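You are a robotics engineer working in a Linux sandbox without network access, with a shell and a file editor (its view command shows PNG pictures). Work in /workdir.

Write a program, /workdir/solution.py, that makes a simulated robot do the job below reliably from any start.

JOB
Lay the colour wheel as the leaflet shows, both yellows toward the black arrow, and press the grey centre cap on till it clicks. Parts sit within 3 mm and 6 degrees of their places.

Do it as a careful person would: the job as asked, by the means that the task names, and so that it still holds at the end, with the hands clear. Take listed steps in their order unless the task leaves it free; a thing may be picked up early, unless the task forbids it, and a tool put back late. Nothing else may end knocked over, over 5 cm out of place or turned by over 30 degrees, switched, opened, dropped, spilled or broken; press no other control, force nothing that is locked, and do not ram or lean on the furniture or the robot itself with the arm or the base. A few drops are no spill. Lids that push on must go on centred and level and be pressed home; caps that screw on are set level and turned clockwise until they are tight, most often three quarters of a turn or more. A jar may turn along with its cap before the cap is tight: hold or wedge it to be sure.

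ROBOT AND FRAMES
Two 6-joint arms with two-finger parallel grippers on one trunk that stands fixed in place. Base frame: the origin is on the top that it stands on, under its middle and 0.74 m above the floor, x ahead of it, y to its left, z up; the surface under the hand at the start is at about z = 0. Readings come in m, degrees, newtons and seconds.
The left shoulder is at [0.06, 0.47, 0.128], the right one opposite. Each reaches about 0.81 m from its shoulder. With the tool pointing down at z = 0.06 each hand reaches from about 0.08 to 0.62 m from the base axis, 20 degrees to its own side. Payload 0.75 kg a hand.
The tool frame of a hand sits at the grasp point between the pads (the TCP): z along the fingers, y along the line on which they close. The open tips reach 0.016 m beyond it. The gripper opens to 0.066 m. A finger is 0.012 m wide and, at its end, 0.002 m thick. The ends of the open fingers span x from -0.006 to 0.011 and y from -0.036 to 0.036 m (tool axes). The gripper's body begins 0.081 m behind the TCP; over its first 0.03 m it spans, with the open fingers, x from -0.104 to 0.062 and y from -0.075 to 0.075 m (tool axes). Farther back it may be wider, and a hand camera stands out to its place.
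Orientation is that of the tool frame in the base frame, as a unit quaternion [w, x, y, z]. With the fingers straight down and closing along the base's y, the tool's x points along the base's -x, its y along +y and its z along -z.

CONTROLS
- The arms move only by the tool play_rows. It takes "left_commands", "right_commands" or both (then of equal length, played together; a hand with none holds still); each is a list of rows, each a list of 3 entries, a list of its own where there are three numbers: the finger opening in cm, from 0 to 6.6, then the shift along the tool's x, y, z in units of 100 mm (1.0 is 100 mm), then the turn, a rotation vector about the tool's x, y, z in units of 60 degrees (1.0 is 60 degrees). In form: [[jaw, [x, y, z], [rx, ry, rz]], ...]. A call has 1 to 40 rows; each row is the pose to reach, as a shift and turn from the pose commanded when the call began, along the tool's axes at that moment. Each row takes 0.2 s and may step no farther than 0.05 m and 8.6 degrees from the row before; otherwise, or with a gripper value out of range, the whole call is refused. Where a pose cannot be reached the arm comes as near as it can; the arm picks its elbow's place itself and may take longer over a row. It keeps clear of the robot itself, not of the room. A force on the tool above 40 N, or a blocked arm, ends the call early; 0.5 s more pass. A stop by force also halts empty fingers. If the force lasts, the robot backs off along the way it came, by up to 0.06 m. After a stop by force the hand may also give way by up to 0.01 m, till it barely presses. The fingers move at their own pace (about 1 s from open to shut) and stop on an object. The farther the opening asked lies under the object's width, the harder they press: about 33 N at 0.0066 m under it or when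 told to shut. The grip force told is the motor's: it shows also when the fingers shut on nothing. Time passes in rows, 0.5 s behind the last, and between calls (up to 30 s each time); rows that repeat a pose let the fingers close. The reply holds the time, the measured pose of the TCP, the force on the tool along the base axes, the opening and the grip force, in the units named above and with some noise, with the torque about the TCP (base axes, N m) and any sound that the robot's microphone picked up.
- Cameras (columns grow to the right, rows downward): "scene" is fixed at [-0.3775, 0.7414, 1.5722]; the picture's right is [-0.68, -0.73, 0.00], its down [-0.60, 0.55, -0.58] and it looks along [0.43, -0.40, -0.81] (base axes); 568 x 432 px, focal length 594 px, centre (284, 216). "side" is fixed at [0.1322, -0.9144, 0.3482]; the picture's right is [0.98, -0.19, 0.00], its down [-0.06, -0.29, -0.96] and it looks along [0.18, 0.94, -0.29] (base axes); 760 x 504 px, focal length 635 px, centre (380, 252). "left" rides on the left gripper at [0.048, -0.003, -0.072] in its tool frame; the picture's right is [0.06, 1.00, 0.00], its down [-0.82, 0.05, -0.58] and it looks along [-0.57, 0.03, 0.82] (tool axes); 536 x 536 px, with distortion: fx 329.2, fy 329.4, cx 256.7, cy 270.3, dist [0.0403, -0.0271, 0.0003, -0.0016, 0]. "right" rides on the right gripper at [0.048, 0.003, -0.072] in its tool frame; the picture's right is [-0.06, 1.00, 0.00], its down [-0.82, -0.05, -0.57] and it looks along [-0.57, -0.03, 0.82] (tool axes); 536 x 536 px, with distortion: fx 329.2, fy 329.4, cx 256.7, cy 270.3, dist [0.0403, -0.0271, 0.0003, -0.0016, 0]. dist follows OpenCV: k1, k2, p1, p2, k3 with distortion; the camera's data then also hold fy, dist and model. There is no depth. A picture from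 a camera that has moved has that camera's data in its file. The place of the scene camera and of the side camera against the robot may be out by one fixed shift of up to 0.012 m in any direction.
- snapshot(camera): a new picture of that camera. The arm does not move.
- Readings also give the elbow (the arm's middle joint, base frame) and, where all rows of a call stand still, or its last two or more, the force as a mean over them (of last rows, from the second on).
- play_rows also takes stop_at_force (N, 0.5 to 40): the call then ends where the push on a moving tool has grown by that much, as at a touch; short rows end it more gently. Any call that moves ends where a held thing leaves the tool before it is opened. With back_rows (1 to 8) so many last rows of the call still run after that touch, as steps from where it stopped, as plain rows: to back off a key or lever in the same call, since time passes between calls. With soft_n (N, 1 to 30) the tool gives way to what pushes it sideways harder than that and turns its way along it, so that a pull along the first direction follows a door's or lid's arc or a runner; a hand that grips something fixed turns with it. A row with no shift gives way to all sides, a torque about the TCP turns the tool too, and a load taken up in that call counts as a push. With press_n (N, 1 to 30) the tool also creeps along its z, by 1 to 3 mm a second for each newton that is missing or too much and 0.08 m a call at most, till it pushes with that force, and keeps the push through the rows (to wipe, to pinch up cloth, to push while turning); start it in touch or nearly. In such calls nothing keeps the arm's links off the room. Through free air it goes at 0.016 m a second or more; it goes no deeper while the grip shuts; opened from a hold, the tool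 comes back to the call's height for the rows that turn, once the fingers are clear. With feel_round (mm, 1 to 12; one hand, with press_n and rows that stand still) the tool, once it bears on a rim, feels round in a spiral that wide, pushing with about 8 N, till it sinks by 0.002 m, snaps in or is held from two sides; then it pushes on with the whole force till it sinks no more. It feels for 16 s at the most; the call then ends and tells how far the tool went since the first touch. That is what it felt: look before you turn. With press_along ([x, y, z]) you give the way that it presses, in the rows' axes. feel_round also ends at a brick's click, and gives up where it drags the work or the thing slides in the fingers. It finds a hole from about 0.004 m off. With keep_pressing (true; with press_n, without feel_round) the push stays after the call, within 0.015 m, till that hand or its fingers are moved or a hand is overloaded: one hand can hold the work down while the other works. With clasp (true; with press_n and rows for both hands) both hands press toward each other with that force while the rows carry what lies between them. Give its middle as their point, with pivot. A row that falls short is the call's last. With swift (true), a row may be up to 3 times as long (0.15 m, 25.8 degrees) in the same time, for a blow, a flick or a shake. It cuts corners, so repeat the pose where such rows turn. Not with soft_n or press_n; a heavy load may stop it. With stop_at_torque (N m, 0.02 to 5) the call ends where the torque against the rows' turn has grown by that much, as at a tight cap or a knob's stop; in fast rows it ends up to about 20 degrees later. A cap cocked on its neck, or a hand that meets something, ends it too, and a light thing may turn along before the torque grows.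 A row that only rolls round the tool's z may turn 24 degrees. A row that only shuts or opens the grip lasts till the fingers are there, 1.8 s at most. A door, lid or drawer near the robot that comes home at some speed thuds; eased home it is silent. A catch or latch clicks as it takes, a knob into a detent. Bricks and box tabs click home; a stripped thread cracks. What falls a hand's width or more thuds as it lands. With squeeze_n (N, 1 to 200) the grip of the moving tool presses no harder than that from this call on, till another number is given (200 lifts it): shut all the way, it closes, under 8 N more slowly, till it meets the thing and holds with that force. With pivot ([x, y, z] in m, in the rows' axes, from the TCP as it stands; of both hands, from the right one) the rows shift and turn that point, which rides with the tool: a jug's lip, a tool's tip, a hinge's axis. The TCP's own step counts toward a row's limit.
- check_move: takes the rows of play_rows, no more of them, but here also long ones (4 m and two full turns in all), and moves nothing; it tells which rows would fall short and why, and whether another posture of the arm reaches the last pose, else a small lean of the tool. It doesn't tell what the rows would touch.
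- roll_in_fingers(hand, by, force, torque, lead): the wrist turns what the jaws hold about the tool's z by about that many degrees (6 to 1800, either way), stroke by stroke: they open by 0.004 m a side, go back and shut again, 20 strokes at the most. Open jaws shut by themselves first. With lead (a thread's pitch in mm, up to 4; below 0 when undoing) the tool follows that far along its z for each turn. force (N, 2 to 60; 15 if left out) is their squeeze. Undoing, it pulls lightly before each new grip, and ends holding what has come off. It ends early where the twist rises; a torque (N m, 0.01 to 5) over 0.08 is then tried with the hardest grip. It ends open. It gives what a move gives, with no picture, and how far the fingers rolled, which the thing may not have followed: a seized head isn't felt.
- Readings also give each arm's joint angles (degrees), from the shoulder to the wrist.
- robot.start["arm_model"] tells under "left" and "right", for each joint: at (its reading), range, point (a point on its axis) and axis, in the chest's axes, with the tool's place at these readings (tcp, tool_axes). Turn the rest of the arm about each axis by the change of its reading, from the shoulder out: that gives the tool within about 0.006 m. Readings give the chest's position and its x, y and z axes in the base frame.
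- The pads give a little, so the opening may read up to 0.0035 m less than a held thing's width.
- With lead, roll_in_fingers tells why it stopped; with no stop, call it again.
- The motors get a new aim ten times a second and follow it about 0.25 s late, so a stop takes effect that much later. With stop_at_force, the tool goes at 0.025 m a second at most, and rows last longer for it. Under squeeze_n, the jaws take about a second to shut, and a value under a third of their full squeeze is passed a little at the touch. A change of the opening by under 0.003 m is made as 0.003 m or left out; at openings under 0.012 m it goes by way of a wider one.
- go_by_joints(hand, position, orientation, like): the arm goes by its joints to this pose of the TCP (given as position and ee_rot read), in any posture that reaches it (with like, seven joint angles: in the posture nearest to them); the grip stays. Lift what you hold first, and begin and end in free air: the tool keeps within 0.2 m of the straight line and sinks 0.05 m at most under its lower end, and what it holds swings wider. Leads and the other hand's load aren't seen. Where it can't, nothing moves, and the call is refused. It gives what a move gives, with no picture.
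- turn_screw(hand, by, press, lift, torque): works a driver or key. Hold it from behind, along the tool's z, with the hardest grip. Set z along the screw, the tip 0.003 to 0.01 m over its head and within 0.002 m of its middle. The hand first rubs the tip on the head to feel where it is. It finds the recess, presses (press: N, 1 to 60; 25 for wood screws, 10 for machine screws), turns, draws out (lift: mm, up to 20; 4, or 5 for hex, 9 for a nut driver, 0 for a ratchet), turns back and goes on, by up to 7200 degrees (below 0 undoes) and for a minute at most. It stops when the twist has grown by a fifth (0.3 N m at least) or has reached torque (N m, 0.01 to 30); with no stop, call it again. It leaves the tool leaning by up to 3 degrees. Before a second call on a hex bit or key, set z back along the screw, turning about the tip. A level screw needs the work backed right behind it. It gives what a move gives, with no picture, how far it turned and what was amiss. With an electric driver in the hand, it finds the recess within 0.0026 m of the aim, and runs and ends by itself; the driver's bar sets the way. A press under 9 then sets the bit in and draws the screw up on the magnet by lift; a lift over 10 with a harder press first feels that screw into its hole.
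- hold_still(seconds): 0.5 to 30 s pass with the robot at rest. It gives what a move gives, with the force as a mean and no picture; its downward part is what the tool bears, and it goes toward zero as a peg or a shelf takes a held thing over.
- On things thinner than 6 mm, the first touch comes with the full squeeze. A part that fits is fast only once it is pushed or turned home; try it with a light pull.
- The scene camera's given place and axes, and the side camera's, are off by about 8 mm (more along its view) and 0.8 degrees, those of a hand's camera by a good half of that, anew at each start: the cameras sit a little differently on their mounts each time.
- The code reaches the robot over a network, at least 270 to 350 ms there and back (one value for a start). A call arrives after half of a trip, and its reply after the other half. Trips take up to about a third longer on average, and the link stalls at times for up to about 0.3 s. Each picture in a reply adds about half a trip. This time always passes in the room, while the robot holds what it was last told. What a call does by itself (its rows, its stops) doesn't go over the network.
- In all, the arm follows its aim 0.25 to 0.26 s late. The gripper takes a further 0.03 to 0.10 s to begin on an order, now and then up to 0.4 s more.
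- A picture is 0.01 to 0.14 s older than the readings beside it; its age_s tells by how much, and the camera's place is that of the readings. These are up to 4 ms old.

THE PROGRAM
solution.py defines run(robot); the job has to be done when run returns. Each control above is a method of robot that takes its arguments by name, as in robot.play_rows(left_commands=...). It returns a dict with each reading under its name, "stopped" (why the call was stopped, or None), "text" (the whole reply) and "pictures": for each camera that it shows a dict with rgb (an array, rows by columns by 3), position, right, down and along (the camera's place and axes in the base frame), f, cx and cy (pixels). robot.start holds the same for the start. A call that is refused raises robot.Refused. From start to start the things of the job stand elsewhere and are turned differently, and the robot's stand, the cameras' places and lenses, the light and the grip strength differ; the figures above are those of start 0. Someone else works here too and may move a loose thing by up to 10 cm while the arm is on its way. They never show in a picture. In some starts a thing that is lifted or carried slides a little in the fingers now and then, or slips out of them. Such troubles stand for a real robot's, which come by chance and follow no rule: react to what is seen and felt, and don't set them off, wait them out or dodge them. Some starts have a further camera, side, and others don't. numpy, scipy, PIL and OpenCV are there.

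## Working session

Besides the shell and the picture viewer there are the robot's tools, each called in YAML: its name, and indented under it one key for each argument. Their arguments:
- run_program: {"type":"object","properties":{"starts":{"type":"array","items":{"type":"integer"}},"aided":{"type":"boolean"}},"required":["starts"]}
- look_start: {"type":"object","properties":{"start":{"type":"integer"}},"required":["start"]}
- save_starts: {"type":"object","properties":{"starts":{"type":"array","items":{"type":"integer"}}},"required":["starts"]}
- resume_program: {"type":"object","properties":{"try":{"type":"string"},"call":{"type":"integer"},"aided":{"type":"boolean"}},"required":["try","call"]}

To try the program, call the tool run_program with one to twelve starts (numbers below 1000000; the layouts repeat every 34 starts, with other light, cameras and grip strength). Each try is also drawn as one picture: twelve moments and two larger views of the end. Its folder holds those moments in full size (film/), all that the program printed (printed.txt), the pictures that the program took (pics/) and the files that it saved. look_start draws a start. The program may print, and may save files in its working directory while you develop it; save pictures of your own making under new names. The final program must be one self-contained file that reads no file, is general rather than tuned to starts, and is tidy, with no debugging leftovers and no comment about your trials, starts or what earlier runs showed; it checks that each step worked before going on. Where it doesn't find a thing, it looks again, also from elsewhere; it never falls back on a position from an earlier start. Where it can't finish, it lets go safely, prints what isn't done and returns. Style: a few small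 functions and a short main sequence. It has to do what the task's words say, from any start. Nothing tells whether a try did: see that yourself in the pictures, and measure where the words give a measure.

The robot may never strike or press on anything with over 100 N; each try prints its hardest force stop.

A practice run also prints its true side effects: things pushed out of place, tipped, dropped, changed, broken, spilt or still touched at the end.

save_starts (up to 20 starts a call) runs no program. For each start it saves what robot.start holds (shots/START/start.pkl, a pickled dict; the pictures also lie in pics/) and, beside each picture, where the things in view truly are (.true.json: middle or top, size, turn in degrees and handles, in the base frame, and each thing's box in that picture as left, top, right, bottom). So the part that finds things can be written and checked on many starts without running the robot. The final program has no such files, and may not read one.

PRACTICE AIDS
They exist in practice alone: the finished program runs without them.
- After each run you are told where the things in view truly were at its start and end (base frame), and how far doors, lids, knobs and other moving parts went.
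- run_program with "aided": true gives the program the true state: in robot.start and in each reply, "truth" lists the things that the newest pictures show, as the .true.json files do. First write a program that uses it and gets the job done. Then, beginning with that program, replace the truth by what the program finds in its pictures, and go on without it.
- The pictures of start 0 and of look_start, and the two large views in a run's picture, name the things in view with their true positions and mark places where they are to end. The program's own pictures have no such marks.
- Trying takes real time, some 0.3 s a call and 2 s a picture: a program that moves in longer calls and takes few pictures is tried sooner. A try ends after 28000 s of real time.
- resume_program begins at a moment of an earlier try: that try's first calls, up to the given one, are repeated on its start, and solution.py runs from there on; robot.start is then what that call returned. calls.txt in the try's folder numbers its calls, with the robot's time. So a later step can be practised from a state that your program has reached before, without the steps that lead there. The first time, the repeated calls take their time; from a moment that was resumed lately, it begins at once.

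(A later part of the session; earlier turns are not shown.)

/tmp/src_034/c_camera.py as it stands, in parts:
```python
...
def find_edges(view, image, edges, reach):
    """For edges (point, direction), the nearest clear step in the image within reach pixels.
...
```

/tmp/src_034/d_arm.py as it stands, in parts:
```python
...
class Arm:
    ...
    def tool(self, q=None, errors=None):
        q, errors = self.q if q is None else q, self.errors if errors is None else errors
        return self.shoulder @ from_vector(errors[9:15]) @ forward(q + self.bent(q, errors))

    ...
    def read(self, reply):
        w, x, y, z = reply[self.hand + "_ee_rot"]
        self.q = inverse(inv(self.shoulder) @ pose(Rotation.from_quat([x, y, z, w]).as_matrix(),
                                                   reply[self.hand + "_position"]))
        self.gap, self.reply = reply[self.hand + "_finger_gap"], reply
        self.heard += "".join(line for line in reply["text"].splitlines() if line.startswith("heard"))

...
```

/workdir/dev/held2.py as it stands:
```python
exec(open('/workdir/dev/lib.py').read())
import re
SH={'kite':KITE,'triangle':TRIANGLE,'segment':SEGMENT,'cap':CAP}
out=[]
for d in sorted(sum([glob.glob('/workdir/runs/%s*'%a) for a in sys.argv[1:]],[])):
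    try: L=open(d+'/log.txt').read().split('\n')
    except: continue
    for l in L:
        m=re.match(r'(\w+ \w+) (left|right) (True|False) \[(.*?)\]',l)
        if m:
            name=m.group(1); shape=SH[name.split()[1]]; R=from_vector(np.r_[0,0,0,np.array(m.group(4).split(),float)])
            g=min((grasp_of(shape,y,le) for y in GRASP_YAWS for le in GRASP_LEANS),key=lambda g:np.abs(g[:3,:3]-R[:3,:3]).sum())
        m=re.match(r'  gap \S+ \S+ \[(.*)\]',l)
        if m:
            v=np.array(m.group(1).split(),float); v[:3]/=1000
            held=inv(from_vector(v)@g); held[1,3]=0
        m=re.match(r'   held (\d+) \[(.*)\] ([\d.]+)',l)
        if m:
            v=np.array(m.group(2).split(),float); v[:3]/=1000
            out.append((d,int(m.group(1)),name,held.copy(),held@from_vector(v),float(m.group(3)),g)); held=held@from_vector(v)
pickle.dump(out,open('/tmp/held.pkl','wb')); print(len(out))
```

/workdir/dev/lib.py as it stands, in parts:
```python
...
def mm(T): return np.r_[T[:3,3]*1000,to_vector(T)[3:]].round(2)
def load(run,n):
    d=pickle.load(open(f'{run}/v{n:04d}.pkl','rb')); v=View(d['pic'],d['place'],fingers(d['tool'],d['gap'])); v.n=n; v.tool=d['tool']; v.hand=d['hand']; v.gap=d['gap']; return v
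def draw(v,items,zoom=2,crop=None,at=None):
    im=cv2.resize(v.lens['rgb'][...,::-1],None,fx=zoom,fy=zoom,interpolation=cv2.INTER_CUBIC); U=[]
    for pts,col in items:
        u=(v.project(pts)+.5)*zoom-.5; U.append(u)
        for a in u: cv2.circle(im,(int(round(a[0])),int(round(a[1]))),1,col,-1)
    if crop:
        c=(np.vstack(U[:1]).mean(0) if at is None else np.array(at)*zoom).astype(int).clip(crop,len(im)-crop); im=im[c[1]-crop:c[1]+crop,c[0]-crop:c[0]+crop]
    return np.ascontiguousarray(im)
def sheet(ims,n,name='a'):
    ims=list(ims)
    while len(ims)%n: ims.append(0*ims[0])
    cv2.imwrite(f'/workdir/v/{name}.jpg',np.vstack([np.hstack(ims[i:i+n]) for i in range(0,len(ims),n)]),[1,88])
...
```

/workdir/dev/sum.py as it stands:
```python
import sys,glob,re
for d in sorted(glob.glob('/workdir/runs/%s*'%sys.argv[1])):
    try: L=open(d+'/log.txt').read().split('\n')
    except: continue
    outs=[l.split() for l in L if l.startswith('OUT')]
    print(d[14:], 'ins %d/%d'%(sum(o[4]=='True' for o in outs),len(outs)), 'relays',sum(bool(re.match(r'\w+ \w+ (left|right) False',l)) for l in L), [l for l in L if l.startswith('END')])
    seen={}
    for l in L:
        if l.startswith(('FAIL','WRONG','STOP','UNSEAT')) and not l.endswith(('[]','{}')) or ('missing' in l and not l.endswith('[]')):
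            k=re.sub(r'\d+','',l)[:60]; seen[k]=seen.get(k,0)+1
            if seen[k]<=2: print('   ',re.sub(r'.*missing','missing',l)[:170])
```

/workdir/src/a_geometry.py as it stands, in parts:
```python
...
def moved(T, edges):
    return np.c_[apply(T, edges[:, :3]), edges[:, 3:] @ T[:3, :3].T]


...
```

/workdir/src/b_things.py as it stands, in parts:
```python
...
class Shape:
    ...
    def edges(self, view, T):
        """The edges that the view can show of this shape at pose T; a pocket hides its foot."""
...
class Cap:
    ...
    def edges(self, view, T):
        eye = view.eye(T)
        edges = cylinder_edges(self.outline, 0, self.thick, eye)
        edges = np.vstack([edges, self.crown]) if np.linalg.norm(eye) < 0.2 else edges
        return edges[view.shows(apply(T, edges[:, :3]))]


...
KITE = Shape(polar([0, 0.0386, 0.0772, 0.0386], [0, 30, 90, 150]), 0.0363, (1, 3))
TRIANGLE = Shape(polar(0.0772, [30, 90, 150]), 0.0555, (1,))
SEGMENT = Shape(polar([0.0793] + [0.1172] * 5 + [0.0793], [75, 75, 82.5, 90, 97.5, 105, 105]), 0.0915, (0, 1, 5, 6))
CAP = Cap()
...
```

run_program:
  starts: [50,51,52,53,54,55,56,57]

```text
start 50: the program ran to its end; ended at 1682 s after 781 calls; force stops 0; side effects: none; picture: runs/035_start50/film.png
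truly, at the start (base frame, m): colour wheel board middle [0.39, -0.1, 0.019], turned -90.0 degrees; yellow kite middle [0.113, 0.03, 0.014], turned -19.0 degrees; red kite middle [0.18, 0.304, 0.014], turned -108.0 degrees; blue kite middle [0.478, 0.104, 0.014], turned -144.0 degrees; orange triangle middle [0.507, -0.307, 0.014], turned 174.0 degrees; violet triangle middle [0.329, -0.353, 0.014], turned 59.0 degrees; green triangle middle [0.35, -0.518, 0.014], turned 139.0 degrees; yellow segment middle [0.184, -0.074, 0.014], turned -99.0 degrees; amber segment middle [0.336, 0.109, 0.014], turned -64.0 degrees; orange segment middle [0.237, -0.553, 0.014], turned 27.0 degrees; scarlet segment middle [0.392, 0.272, 0.014], turned -163.0 degrees; red segment middle [0.204, 0.056, 0.014], turned 118.0 degrees; magenta segment middle [0.6, -0.388, 0.014], turned -166.0 degrees; violet segment middle [0.349, 0.201, 0.014], turned 94.0 degrees; indigo segment middle [0.077, -0.245, 0.014], turned -162.0 degrees; blue segment middle [0.48, 0.237, 0.014], turned 153.0 degrees
truly, at the end (base frame, m): colour wheel board middle [0.39, -0.1, 0.019], turned -90.0 degrees; yellow kite middle [0.428, -0.1, 0.03], turned -90.0 degrees; red kite middle [0.371, -0.132, 0.03], turned 150.0 degrees; blue kite middle [0.371, -0.067, 0.03], turned 30.0 degrees; orange triangle middle [0.419, -0.15, 0.03], turned -150.0 degrees; violet triangle middle [0.333, -0.098, 0.03], turned 90.0 degrees; green triangle middle [0.419, -0.05, 0.03], turned -30.0 degrees; yellow segment middle [0.486, -0.1, 0.03], turned -91.0 degrees; amber segment middle [0.474, -0.148, 0.03], turned -120.0 degrees; orange segment middle [0.439, -0.183, 0.03], turned -150.0 degrees; scarlet segment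 middle [0.39, -0.196, 0.03], turned -180.0 degrees; red segment middle [0.342, -0.183, 0.03], turned 150.0 degrees; magenta segment middle [0.307, -0.148, 0.03], turned 120.0 degrees; violet segment middle [0.294, -0.099, 0.03], turned 90.0 degrees; indigo segment middle [0.306, -0.051, 0.03], turned 61.0 degrees; blue segment middle [0.342, -0.017, 0.03], turned 30.0 degrees
The yellow segment needs another try: it is not where it was

start 51: the program ran to its end; ended at 1727 s after 773 calls; force stops 0; side effects: none; picture: runs/035_start51/film.png
truly, at the start (base frame, m): colour wheel board middle [0.28, 0.003, 0.019], turned 86.0 degrees; yellow kite middle [0.39, 0.361, 0.014], turned -14.0 degrees; red kite middle [0.248, 0.486, 0.014], turned 67.0 degrees; blue kite middle [0.612, 0.259, 0.014], turned 61.0 degrees; orange triangle middle [0.486, -0.144, 0.014], turned -60.0 degrees; violet triangle middle [0.538, -0.351, 0.014], turned -95.0 degrees; green triangle middle [0.369, -0.32, 0.014], turned -81.0 degrees; yellow segment middle [0.373, -0.198, 0.014], turned 74.0 degrees; amber segment middle [0.227, 0.218, 0.014], turned -52.0 degrees; orange segment middle [0.106, -0.32, 0.014], turned 76.0 degrees; scarlet segment middle [0.267, 0.357, 0.014], turned 48.0 degrees; red segment middle [0.369, 0.444, 0.014], turned -161.0 degrees; magenta segment middle [0.273, -0.254, 0.014], turned 37.0 degrees; violet segment middle [0.373, 0.209, 0.014], turned -156.0 degrees; indigo segment middle [0.236, -0.338, 0.014], turned -142.0 degrees; blue segment middle [0.507, 0.029, 0.014], turned -158.0 degrees
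truly, at the end (base frame, m): colour wheel board middle [0.279, 0.007, 0.019], turned 87.0 degrees; yellow kite middle [0.243, 0.009, 0.03], turned 87.0 degrees; red kite middle [0.299, 0.038, 0.03], turned -33.0 degrees; blue kite middle [0.297, -0.027, 0.03], turned -153.0 degrees; orange triangle middle [0.253, 0.059, 0.03], turned 27.0 degrees; violet triangle middle [0.336, 0.002, 0.03], turned -93.0 degrees; green triangle middle [0.248, -0.041, 0.03], turned 147.0 degrees; yellow segment middle [0.183, 0.012, 0.03], turned 86.0 degrees; amber segment middle [0.199, 0.06, 0.03], turned 57.0 degrees; orange segment middle [0.236, 0.094, 0.03], turned 27.0 degrees; scarlet segment middle [0.284, 0.104, 0.03], turned -3.0 degrees; red segment middle [0.332, 0.088, 0.03], turned -33.0 degrees; magenta segment middle [0.365, 0.051, 0.03], turned -63.0 degrees; violet segment middle [0.376, 0.002, 0.03], turned -93.0 degrees; indigo segment middle [0.36, -0.046, 0.03], turned -123.0 degrees; blue segment middle [0.323, -0.079, 0.03], turned -153.0 degrees
The violet triangle needs another try: the fingers missed it
The indigo segment needs another try: the board is not where it was

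start 52: the program ran to its end; ended at 1669 s after 750 calls; force stops 0; side effects: none; picture: runs/035_start52/film.png
truly, at the start (base frame, m): colour wheel board middle [0.39, 0.05, 0.019], turned -90.0 degrees; yellow kite middle [0.13, 0.226, 0.014], turned -84.0 degrees; red kite middle [0.543, 0.432, 0.014], turned 133.0 degrees; blue kite middle [0.512, 0.274, 0.014], turned -151.0 degrees; orange triangle middle [0.462, -0.203, 0.014], turned 88.0 degrees; violet triangle middle [0.318, -0.182, 0.014], turned -122.0 degrees; green triangle middle [0.527, -0.337, 0.014], turned -14.0 degrees; yellow segment middle [0.524, -0.248, 0.014], turned -69.0 degrees; amber segment middle [0.178, 0.087, 0.014], turned -93.0 degrees; orange segment middle [0.081, -0.33, 0.014], turned -22.0 degrees; scarlet segment middle [0.287, 0.421, 0.014], turned -110.0 degrees; red segment middle [0.167, 0.34, 0.014], turned 48.0 degrees; magenta segment middle [0.201, -0.186, 0.014], turned 101.0 degrees; violet segment middle [0.457, 0.455, 0.014], turned -75.0 degrees; indigo segment middle [0.281, -0.298, 0.014], turned 155.0 degrees; blue segment middle [0.256, 0.303, 0.014], turned -107.0 degrees
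truly, at the end (base frame, m): colour wheel board middle [0.389, 0.051, 0.019], turned -90.0 degrees; yellow kite middle [0.427, 0.051, 0.03], turned -90.0 degrees; red kite middle [0.371, 0.019, 0.03], turned 150.0 degrees; blue kite middle [0.371, 0.083, 0.03], turned 30.0 degrees; orange triangle middle [0.419, 0.002, 0.03], turned -150.0 degrees; violet triangle middle [0.332, 0.052, 0.03], turned 90.0 degrees; green triangle middle [0.419, 0.1, 0.03], turned -30.0 degrees; yellow segment middle [0.486, 0.051, 0.03], turned -91.0 degrees; amber segment middle [0.473, 0.003, 0.03], turned -120.0 degrees; orange segment middle [0.439, -0.032, 0.03], turned -150.0 degrees; scarlet segment middle [0.39, -0.046, 0.03], turned -180.0 degrees; red segment middle [0.341, -0.033, 0.03], turned 150.0 degrees; magenta segment middle [0.306, 0.003, 0.03], turned 120.0 degrees; violet segment middle [0.293, 0.051, 0.03], turned 91.0 degrees; indigo segment middle [0.306, 0.099, 0.03], turned 60.0 degrees; blue segment middle [0.341, 0.134, 0.03], turned 30.0 degrees

start 53: the program ran to its end; ended at 1697 s after 777 calls; force stops 0; side effects: none; picture: runs/035_start53/film.png
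truly, at the start (base frame, m): colour wheel board middle [0.408, -0.02, 0.019], turned -105.0 degrees; yellow kite middle [0.339, 0.46, 0.014], turned 81.0 degrees; red kite middle [0.304, 0.21, 0.014], turned 15.0 degrees; blue kite middle [0.42, 0.212, 0.014], turned -80.0 degrees; orange triangle middle [0.414, -0.302, 0.014], turned 125.0 degrees; violet triangle middle [0.145, -0.027, 0.014], turned 86.0 degrees; green triangle middle [0.391, -0.47, 0.014], turned -172.0 degrees; yellow segment middle [0.587, -0.289, 0.014], turned -78.0 degrees; amber segment middle [0.217, 0.26, 0.014], turned 177.0 degrees; orange segment middle [0.252, -0.44, 0.014], turned 127.0 degrees; scarlet segment middle [0.471, 0.373, 0.014], turned -126.0 degrees; red segment middle [0.379, 0.312, 0.014], turned 47.0 degrees; magenta segment middle [0.321, -0.339, 0.014], turned 128.0 degrees; violet segment middle [0.183, 0.111, 0.014], turned 143.0 degrees; indigo segment middle [0.119, -0.168, 0.014], turned -53.0 degrees; blue segment middle [0.516, 0.191, 0.014], turned 26.0 degrees
truly, at the end (base frame, m): colour wheel board middle [0.408, -0.018, 0.019], turned -105.0 degrees; yellow kite middle [0.445, -0.028, 0.03], turned -105.0 degrees; red kite middle [0.382, -0.045, 0.03], turned 135.0 degrees; blue kite middle [0.398, 0.018, 0.03], turned 15.0 degrees; orange triangle middle [0.424, -0.073, 0.03], turned -165.0 degrees; violet triangle middle [0.352, -0.002, 0.03], turned 75.0 degrees; green triangle middle [0.448, 0.023, 0.03], turned -45.0 degrees; yellow segment middle [0.501, -0.043, 0.03], turned -105.0 degrees; amber segment middle [0.477, -0.086, 0.03], turned -135.0 degrees; orange segment middle [0.433, -0.111, 0.03], turned -165.0 degrees; scarlet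 segment middle [0.383, -0.111, 0.03], turned 165.0 degrees; red segment middle [0.34, -0.087, 0.03], turned 135.0 degrees; magenta segment middle [0.315, -0.043, 0.03], turned 104.0 degrees; violet segment middle [0.314, 0.007, 0.03], turned 76.0 degrees; indigo segment middle [0.34, 0.051, 0.03], turned 45.0 degrees; blue segment middle [0.383, 0.075, 0.03], turned 15.0 degrees

start 54: the program ran to its end; ended at 1584 s after 710 calls; force stops 0; side effects: none; picture: runs/035_start54/film.png
truly, at the start (base frame, m): colour wheel board middle [0.346, -0.012, 0.019], turned -92.0 degrees; yellow kite middle [0.374, 0.316, 0.014], turned -81.0 degrees; red kite middle [0.573, 0.337, 0.014], turned -68.0 degrees; blue kite middle [0.395, 0.196, 0.014], turned 23.0 degrees; orange triangle middle [0.525, -0.254, 0.014], turned 152.0 degrees; violet triangle middle [0.313, -0.236, 0.014], turned 8.0 degrees; green triangle middle [0.321, -0.376, 0.014], turned -122.0 degrees; yellow segment middle [0.123, -0.136, 0.014], turned 31.0 degrees; amber segment middle [0.27, 0.265, 0.014], turned 41.0 degrees; orange segment middle [0.087, -0.208, 0.014], turned -177.0 degrees; scarlet segment middle [0.034, 0.146, 0.014], turned 27.0 degrees; red segment middle [0.23, 0.413, 0.014], turned 151.0 degrees; magenta segment middle [0.28, -0.521, 0.014], turned -65.0 degrees; violet segment middle [0.019, 0.274, 0.014], turned 25.0 degrees; indigo segment middle [0.421, -0.278, 0.014], turned -168.0 degrees; blue segment middle [0.123, -0.012, 0.014], turned -123.0 degrees
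truly, at the end (base frame, m): colour wheel board middle [0.344, -0.014, 0.019], turned -91.0 degrees; yellow kite middle [0.382, -0.015, 0.03], turned -91.0 degrees; red kite middle [0.324, -0.047, 0.03], turned 149.0 degrees; blue kite middle [0.327, 0.019, 0.03], turned 28.0 degrees; orange triangle middle [0.373, -0.064, 0.03], turned -151.0 degrees; violet triangle middle [0.287, -0.011, 0.03], turned 89.0 degrees; green triangle middle [0.374, 0.036, 0.03], turned -31.0 degrees; yellow segment middle [0.441, -0.016, 0.03], turned -91.0 degrees; amber segment middle [0.427, -0.064, 0.03], turned -122.0 degrees; orange segment middle [0.39, -0.099, 0.03], turned -151.0 degrees; scarlet segment middle [0.342, -0.111, 0.03], turned 179.0 degrees; red segment middle [0.295, -0.096, 0.03], turned 149.0 degrees; magenta segment middle [0.26, -0.06, 0.03], turned 119.0 degrees; violet segment middle [0.248, -0.012, 0.03], turned 89.0 degrees; indigo segment middle [0.262, 0.036, 0.03], turned 58.0 degrees; blue segment middle [0.298, 0.071, 0.03], turned 29.0 degrees

start 55: the program ran to its end; ended at 2070 s after 919 calls; force stops 0; side effects: none; picture: runs/035_start55/film.png
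truly, at the start (base frame, m): colour wheel board middle [0.394, 0.132, 0.019], turned -99.0 degrees; yellow kite middle [0.432, 0.357, 0.014], turned -103.0 degrees; red kite middle [0.446, 0.459, 0.014], turned -96.0 degrees; blue kite middle [0.479, 0.555, 0.014], turned 83.0 degrees; orange triangle middle [0.441, -0.176, 0.014], turned 171.0 degrees; violet triangle middle [0.493, -0.076, 0.014], turned -8.0 degrees; green triangle middle [0.61, -0.249, 0.014], turned -146.0 degrees; yellow segment middle [0.376, -0.263, 0.014], turned -41.0 degrees; amber segment middle [0.077, 0.31, 0.014], turned -76.0 degrees; orange segment middle [0.065, -0.191, 0.014], turned -20.0 degrees; scarlet segment middle [0.355, 0.448, 0.014], turned -163.0 degrees; red segment middle [0.055, 0.22, 0.014], turned -98.0 degrees; magenta segment middle [0.18, 0.034, 0.014], turned 34.0 degrees; violet segment middle [0.336, 0.573, 0.014], turned -145.0 degrees; indigo segment middle [0.156, -0.137, 0.014], turned 38.0 degrees; blue segment middle [0.132, 0.12, 0.014], turned -95.0 degrees
truly, at the end (base frame, m): colour wheel board middle [0.392, 0.136, 0.019], turned -99.0 degrees; yellow kite middle [0.429, 0.13, 0.03], turned -99.0 degrees; red kite middle [0.369, 0.106, 0.03], turned 141.0 degrees; blue kite middle [0.379, 0.17, 0.03], turned 21.0 degrees; orange triangle middle [0.413, 0.081, 0.03], turned -159.0 degrees; violet triangle middle [0.336, 0.144, 0.03], turned 81.0 degrees; green triangle middle [0.428, 0.181, 0.03], turned -39.0 degrees; yellow segment middle [0.488, 0.12, 0.03], turned -99.0 degrees; amber segment middle [0.467, 0.075, 0.03], turned -130.0 degrees; orange segment middle [0.428, 0.045, 0.03], turned -159.0 degrees; scarlet segment middle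 [0.378, 0.04, 0.03], turned 171.0 degrees; red segment middle [0.332, 0.061, 0.03], turned 142.0 degrees; magenta segment middle [0.302, 0.101, 0.03], turned 110.0 degrees; violet segment middle [0.297, 0.151, 0.03], turned 82.0 degrees; indigo segment middle [0.318, 0.197, 0.03], turned 51.0 degrees; blue segment middle [0.358, 0.225, 0.03], turned 21.0 degrees
The green triangle needs another try: it is not seen in the hand
The scarlet segment needs another try: the board is not where it was

start 56: the program ran to its end; ended at 1200 s after 558 calls; force stops 12, the hardest at 56 N; side effects: wheel segment scarlet is still touched; picture: runs/035_start56/film.png
truly, at the start (base frame, m): colour wheel board middle [0.34, 0.05, 0.019], turned -90.0 degrees; yellow kite middle [0.581, 0.319, 0.014], turned -151.0 degrees; red kite middle [0.387, 0.416, 0.014], turned 31.0 degrees; blue kite middle [0.47, 0.248, 0.014], turned 164.0 degrees; orange triangle middle [0.512, -0.256, 0.014], turned 46.0 degrees; violet triangle middle [0.369, -0.162, 0.014], turned -94.0 degrees; green triangle middle [0.38, -0.284, 0.014], turned 145.0 degrees; yellow segment middle [0.232, -0.177, 0.014], turned -102.0 degrees; amber segment middle [0.045, 0.208, 0.014], turned 114.0 degrees; orange segment middle [0.255, -0.303, 0.014], turned -99.0 degrees; scarlet segment middle [0.265, 0.433, 0.014], turned -24.0 degrees; red segment middle [0.235, 0.282, 0.014], turned -152.0 degrees; magenta segment middle [0.108, 0.023, 0.014], turned 54.0 degrees; violet segment middle [0.253, 0.569, 0.014], turned -64.0 degrees; indigo segment middle [0.328, -0.415, 0.014], turned -44.0 degrees; blue segment middle [0.113, 0.096, 0.014], turned 7.0 degrees
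truly, at the end (base frame, m): colour wheel board middle [0.34, 0.049, 0.019], turned -90.0 degrees; yellow kite middle [0.378, 0.049, 0.03], turned -90.0 degrees; red kite middle [0.321, 0.016, 0.03], turned 150.0 degrees; blue kite middle [0.322, 0.081, 0.03], turned 30.0 degrees; orange triangle middle [0.37, 0.0, 0.03], turned -150.0 degrees; violet triangle middle [0.282, 0.049, 0.03], turned 90.0 degrees; green triangle middle [0.37, 0.099, 0.03], turned -30.0 degrees; yellow segment middle [0.437, 0.049, 0.03], turned -90.0 degrees; amber segment middle [0.424, 0.001, 0.03], turned -120.0 degrees; orange segment middle [0.388, -0.034, 0.03], turned -150.0 degrees; scarlet segment middle [0.29, 0.6, 0.29], turned 110.0 degrees; red segment middle [0.235, 0.282, 0.014], turned -152.0 degrees; magenta segment middle [0.108, 0.023, 0.014], turned 54.0 degrees; violet segment middle [0.253, 0.569, 0.014], turned -64.0 degrees; indigo segment middle [0.328, -0.415, 0.014], turned -44.0 degrees; blue segment middle [0.113, 0.096, 0.014], turned 7.0 degrees
The scarlet segment needs another try: it does not go into its pocket
The scarlet segment needs another try: stopped in row 13 (left hand): the force on the tool passed its limit at 50 N (the readings are from after the stop); the commanded pose is now the measured one
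The scarlet segment needs another try: stopped in row 13 (left hand): the force on the tool passed its limit at 49 N (the readings are from after the stop); the commanded pose is now the measured one
The scarlet segment needs another try: stopped in row 13 (left hand): the force on the tool passed its limit at 46 N (the readings are from after the stop); the commanded pose is now the measured one
The scarlet segment needs another try: stopped in row 13 (left hand): the force on the tool passed its limit at 49 N (the readings are from after the stop); the commanded pose is now the measured one
The scarlet segment needs another try: stopped in row 13 (left hand): the force on the tool passed its limit at 56 N (the readings are from after the stop); the commanded pose is now the measured one
The scarlet segment needs another try: stopped in row 13 (left hand): the force on the tool passed its limit at 47 N (the readings are from after the stop); the commanded pose is now the measured one
The scarlet segment needs another try: stopped in row 13 (left hand): the force on the tool passed its limit at 42 N (the readings are from after the stop); the commanded pose is now the measured one
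The scarlet segment needs another try: stopped in row 13 (left hand): the force on the tool passed its limit at 54 N (the readings are from after the stop); the commanded pose is now the measured one
The scarlet segment needs another try: stopped in row 13 (left hand): the force on the tool passed its limit at 51 N (the readings are from after the stop); the commanded pose is now the measured one
The scarlet segment needs another try: stopped in row 13 (left hand): the force on the tool passed its limit at 43 N (the readings are from after the stop); the commanded pose is now the measured one
The scarlet segment needs another try: stopped in row 13 (left hand): the force on the tool passed its limit at 48 N (the readings are from after the stop); the commanded pose is now the measured one
Stopped: the scarlet segment could not be seated. Not done: scarlet segment, red segment, magenta segment, violet segment, indigo segment, blue segment, teal segment, green segment, lime segment, grey cap

start 57: the program ran to its end; ended at 1733 s after 798 calls; force stops 0; side effects: none; picture: runs/035_start57/film.png
truly, at the start (base frame, m): colour wheel board middle [0.39, 0.1, 0.019], turned -90.0 degrees; yellow kite middle [0.404, 0.409, 0.014], turned -149.0 degrees; red kite middle [0.141, 0.349, 0.014], turned 146.0 degrees; blue kite middle [0.406, 0.302, 0.014], turned 94.0 degrees; orange triangle middle [0.36, -0.075, 0.014], turned 6.0 degrees; violet triangle middle [0.49, -0.138, 0.014], turned -85.0 degrees; green triangle middle [0.385, -0.36, 0.014], turned -98.0 degrees; yellow segment middle [0.094, -0.288, 0.014], turned -127.0 degrees; amber segment middle [0.304, 0.468, 0.014], turned -27.0 degrees; orange segment middle [0.103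, -0.003, 0.014], turned -7.0 degrees; scarlet segment middle [0.595, 0.405, 0.014], turned 90.0 degrees; red segment middle [0.485, 0.57, 0.014], turned -68.0 degrees; magenta segment middle [0.539, -0.315, 0.014], turned 1.0 degrees; violet segment middle [0.306, 0.346, 0.014], turned -78.0 degrees; indigo segment middle [0.307, -0.298, 0.014], turned -43.0 degrees; blue segment middle [0.28, 0.586, 0.014], turned -12.0 degrees
truly, at the end (base frame, m): colour wheel board middle [0.389, 0.101, 0.019], turned -91.0 degrees; yellow kite middle [0.427, 0.101, 0.03], turned -91.0 degrees; red kite middle [0.37, 0.069, 0.03], turned 149.0 degrees; blue kite middle [0.37, 0.133, 0.03], turned 29.0 degrees; orange triangle middle [0.417, 0.051, 0.03], turned -151.0 degrees; violet triangle middle [0.332, 0.101, 0.03], turned 89.0 degrees; green triangle middle [0.419, 0.151, 0.03], turned -30.0 degrees; yellow segment middle [0.485, 0.1, 0.03], turned -90.0 degrees; amber segment middle [0.472, 0.052, 0.03], turned -120.0 degrees; orange segment middle [0.436, 0.018, 0.03], turned -151.0 degrees; scarlet segment middle [0.387, 0.005, 0.03], turned 180.0 degrees; red segment middle [0.34, 0.017, 0.03], turned 149.0 degrees; magenta segment middle [0.305, 0.054, 0.03], turned 120.0 degrees; violet segment middle [0.292, 0.102, 0.03], turned 90.0 degrees; indigo segment middle [0.305, 0.151, 0.03], turned 59.0 degrees; blue segment middle [0.341, 0.186, 0.03], turned 29.0 degrees
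```

```bash
cd /workdir; python3 dev/sum.py 035; grep -n -A200 "== state.*scarlet" runs/035_start56/log.txt | grep -v "      \|check\|board\|held" | cut -c1-330 | head -56
```

```text
035_start50 ins 18/19 relays 6 ['END 1682.0 782 850 126 242']
    FAIL yellow segment Setback('it is not where it was') 99 ['', '']
035_start51 ins 18/18 relays 2 ['END 1726.7 774 859 133 241']
    FAIL violet triangle Setback('the fingers missed it') 80 ['', '']
    FAIL indigo segment Setback('the board is not where it was') 155 ['', '']
035_start52 ins 18/19 relays 4 ['END 1668.8 751 832 116 240']
035_start53 ins 18/18 relays 5 ['END 1697.1 778 837 115 240']
035_start54 ins 18/18 relays 5 ['END 1584.2 711 769 108 234']
035_start55 ins 19/19 relays 8 ['END 2070.3 920 1000 140 240']
    FAIL green triangle Setback('it is not seen in the hand') 89 ['', '']
    FAIL scarlet segment Setback('the board is not where it was') 145 ['', '']
035_start56 ins 9/14 relays 2 ['END 1200.3 559 674 97 240']
    FAIL scarlet segment Setback('it does not go into its pocket') 129 ['', '']
    STOP stopped in row 13 (left hand): the force on the tool passed its limit at 50 N (the readings are from after the stop); the commanded pose is now the measured one ['st
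    FAIL scarlet segment Stopped('stopped in row 13 (left hand): the force on the tool passed its limit at 50 N (the readings are from after the stop); the commanded pose is 
    STOP stopped in row 13 (left hand): the force on the tool passed its limit at 49 N (the readings are from after the stop); the commanded pose is now the measured one ['st
    FAIL scarlet segment Stopped('stopped in row 13 (left hand): the force on the tool passed its limit at 49 N (the readings are from after the stop); the commanded pose is 
035_start57 ins 18/21 relays 5 ['END 1733.2 799 862 121 240']
244:== state 418 scarlet segment
245-scarlet segment left True [-123.13 -123.13   -8.61] [ -59.   58.   41.   -7.   75. -148.]
246-  seen 116 [ 0.54 -0.54 -1.07 -0.25 -0.07 -0.05] abs [266.04 431.56   0.85]
247-  gap 0.0115 33.1 [ 1.37 -0.36 -0.52  0.04  0.16 -0.09]
251-   part in seat [ 3.6   1.8  49.66  0.1   0.37 -0.53]
252-  try 0 corner heading -173 9
255-   part in seat [-0.26  2.86 29.09  6.84  5.35 -0.16]
256-    low [-2.81  0.48  9.67  0.21  8.84 -0.03]
257-    dip [-3.65  0.47  3.62  0.2   9.18  0.02] 0
258-    push [-1.44  0.15  1.57  0.24  9.06  0.32]
259-    level [-2.02 -0.64  2.53  0.13  0.48  0.46] [2.0, -1.2, 5.7]
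262-   part in seat [-1.89  4.32  6.95  0.58 -0.03 -0.3 ]
263-OUT scarlet segment 0 False [-1.89  4.32  6.95  0.58 -0.03 -0.3 ]
264-  try 1 corner heading 111 9
267-   part in seat [ 0.29  2.68 32.27  6.96 -4.79  0.11]
268-    low [-2.92 -0.99 10.46 -0.15  9.01  0.14]
269-    dip [-5.24 -2.45  8.33 -0.66  9.55 -0.05] 0
270-    push [-2.86 -2.07  8.38 -0.67  9.42 -0.13]
271-    level [-0.55 -1.83  9.65 -0.69  0.49  0.36] [-0.9, 0.7, 11.0]
274-   part in seat [-1.2   3.04  9.82  0.58  0.33 -5.45]
275-OUT scarlet segment 1 False [-1.2   3.04  9.82  0.58  0.33 -5.45]
276-  try 2 corner heading -174 9
279-   part in seat [-0.69  4.24 30.02  7.17  5.87  0.28]
280-    low [-3.88 -0.53 12.77  0.05  9.53 -0.03]
281-    dip [-6.83  1.53  8.75  0.48 10.04  0.51] 0
282-    push [-4.1   1.14  8.84  0.35 10.04  0.17]
283-    level [-1.65  0.31  9.52  0.28  1.05  0.07] [4.0, -4.8, 13.8]
286-   part in seat [ 0.08  2.35  8.54  0.78  0.42 -1.13]
287-OUT scarlet segment 2 False [ 0.08  2.35  8.54  0.78  0.42 -1.13]
288-  try 3 corner heading 111 9
291-   part in seat [ 0.86  2.38 29.03  7.28 -4.81 -0.09]
292-    low [-2.92 -0.53  9.7  -0.19  8.84  0.15]
293-    dip [-5.4  -3.42  8.21 -0.95  9.48 -0.01] 0
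294-    push [-3.09 -2.41  7.9  -0.73  9.32 -0.27]
295-    level [-0.33 -1.48  9.36 -0.68  0.46  0.24] [1.9, -1.9, 12.6]
298-   part in seat [-0.94  2.42  7.55  1.28  0.38 -1.49]
299-OUT scarlet segment 3 False [-0.94  2.42  7.55  1.28  0.38 -1.49]
300-  try 3 corner heading -174 9
303-   part in seat [-1.28  3.11 30.3   7.3   5.77  0.1 ]
304-    low [-3.33  0.99  8.87  0.03  8.86 -0.06]
305-    dip [-7.79  2.27  7.76  0.35  9.84  0.28] 0
306-    push [-6.37  2.04  7.75  0.32 10.06  0.43]
307-    level [-2.51  1.17  8.96  0.14  0.71 -0.49] [3.8, -6.5, 12.5]
310-   part in seat [-0.12  4.36  9.97  0.11  0.35 -1.24]
311-OUT scarlet segment 3 False [-0.12  4.36  9.97  0.11  0.35 -1.24]
312-FAIL scarlet segment Setback('it does not go into its pocket') 129 ['', '']
313-STOP stopped in row 13 (left hand): the force on the tool passed its limit at 50 N (the readings are from after the stop); the commanded pose is now the measured one ['stops so far: 1, the hardest at 50 N', 'stopped in row 13 (left hand): the force on the tool passed its limit at 50 N (the readings are from after the stop); 
314-FAIL scarlet segment Stopped('stopped in row 13 (left hand): the force on the tool passed its limit at 50 N (the readings are from after the stop); the commanded pose is now the measured one') 129 ['', '']
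315-STOP stopped in row 13 (left hand): the force on the tool passed its limit at 49 N (the readings are from after the stop); the commanded pose is now the measured one ['stops so far: 2, the hardest at 50 N', 'stopped in row 13 (left hand): the force on the tool passed its limit at 49 N (the readings are from after the stop); 
316-FAIL scarlet segment Stopped('stopped in row 13 (left hand): the force on the tool passed its limit at 49 N (the readings are from after the stop); the commanded pose is now the measured one') 129 ['', '']
317-STOP stopped in row 13 (left hand): the force on the tool passed its limit at 46 N (the readings are from after the stop); the commanded pose is now the measured one ['stops so far: 3, the hardest at 50 N', 'stopped in row 13 (left hand): the force on the tool passed its limit at 46 N (the readings are from after the stop); 
318-FAIL scarlet segment Stopped('stopped in row 13 (left hand): the force on the tool passed its limit at 46 N (the readings are from after the stop); the commanded pose is now the measured one') 129 ['', '']
319-STOP stopped in row 13 (left hand): the force on the tool passed its limit at 49 N (the readings are from after the stop); the commanded pose is now the measured one ['stops so far: 4, the hardest at 50 N', 'stopped in row 13 (left hand): the force on the tool passed its limit at 49 N (the readings are from after the stop); 
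320-FAIL scarlet segment Stopped('stopped in row 13 (left hand): the force on the tool passed its limit at 49 N (the readings are from after the stop); the commanded pose is now the measured one') 129 ['', '']
321-STOP stopped in row 13 (left hand): the force on the tool passed its limit at 56 N (the readings are from after the stop); the commanded pose is now the measured one ['stops so far: 5, the hardest at 56 N', 'stopped in row 13 (left hand): the force on the tool passed its limit at 56 N (the readings are from after the stop); 
322-FAIL scarlet segment Stopped('stopped in row 13 (left hand): the force on the tool passed its limit at 56 N (the readings are from after the stop); the commanded pose is now the measured one') 129 ['', '']
```

View /workdir/runs/035_start56/film.png

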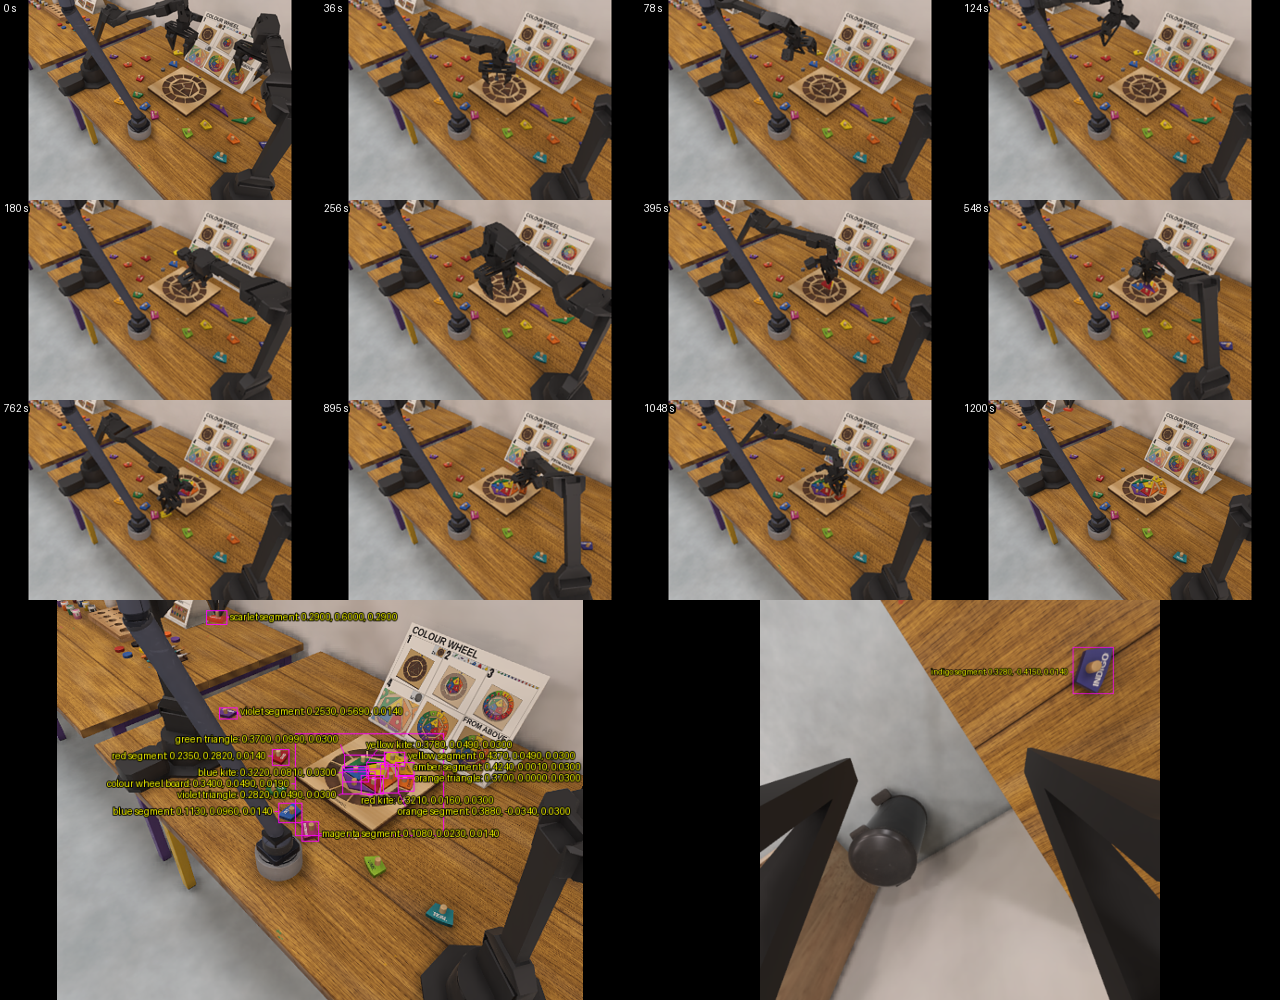

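```bash
cd /workdir; grep -n -A70 "== state.*scarlet" runs/035_start56/log.txt | grep "held" | cut -c1-120; python3 dev/held2.py 035; cat > dev/hv.py <<'E'
exec(open('/workdir/dev/lib.py').read())
SH={'kite':KITE,'triangle':TRIANGLE,'segment':SEGMENT,'cap':CAP}
want=[tuple(a.split(':')) for a in sys.argv[1:]]
ims=[]
for d,n,name,h0,h1,s,g in pickle.load(open('/tmp/held.pkl','rb')):
    if (d.split('start')[1],str(n)) not in want: continue
    v=load(d,n); shape=SH[name.split()[1]]; T=v.tool@h1
    e=moved(T,shape.edges(v,T)); st,no,fo=find_edges(v,v.contrast,e,1.5)
    im=draw(v,[(e[:,:3],(0,255,0)),(e[~fo,:3],(255,255,255))],2,250,(262,215)); cv2.putText(im,d[-2:]+' %d'%n,(5,20),0,.7,(255,255,255),2); ims.append(im)
    print(n,s,mm(g@h1))
sheet(ims,min(4,len(ims)))
E
python3 dev/hv.py 56:117 56:119 56:120 56:121 56:122 56:124 56:127 56:128
```

```text
248-   held 117 [-0.47  0.53  1.23 -1.29 -0.12  0.74] 0.99
249-   held 118 [ 0.08  0.01  0.08 -0.05  0.01 -0.08] 0.97
253-   held 119 [ 0.01 -0.07  0.05 -0.22  0.01  0.05] 0.98
260-   held 120 [-0.25  2.27  3.77  0.14 -0.27 -0.68] 0.67
265-   held 121 [-0.24  0.29  3.31 -0.18  0.56  0.16] 0.86
272-   held 122 [ 0.05  0.08  0.59 -0.24  0.12 -5.65] 0.75
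277-   held 123 [-0.08 -0.01 -0.17  0.1   0.39 -0.12] 0.68
284-   held 124 [ 0.82 -0.25 -0.07 -0.2   0.07 -1.03] 0.76
289-   held 125 [-0.17 -0.07 -1.01  0.04  0.39  0.1 ] 0.67
296-   held 126 [-0.06  0.03  0.04  0.45  0.21 -1.67] 0.66
301-   held 127 [-0.03 -0.   -0.19  0.21  0.27  0.02] 0.62
308-   held 128 [ 0.13  0.34  2.35 -0.6   0.02 -0.74] 0.74
631
117 0.99 [-0.47  0.89  1.74 -1.33 -0.28  0.83]
119 0.98 [-0.38  0.83  1.88 -1.6  -0.26  0.8 ]
120 0.67 [-0.68  3.2   5.58 -1.46 -0.54  0.12]
121 0.86 [-0.96  3.58  8.88 -1.64  0.02  0.27]
122 0.75 [-0.91  3.67  9.47 -1.88  0.06 -5.38]
124 0.76 [-0.2   3.34  9.23 -1.96  0.51 -6.53]
127 0.62 [-0.47  3.29  8.07 -1.22  1.31 -8.1 ]
128 0.74 [-0.24  3.65 10.41 -1.83  1.36 -8.84]
```

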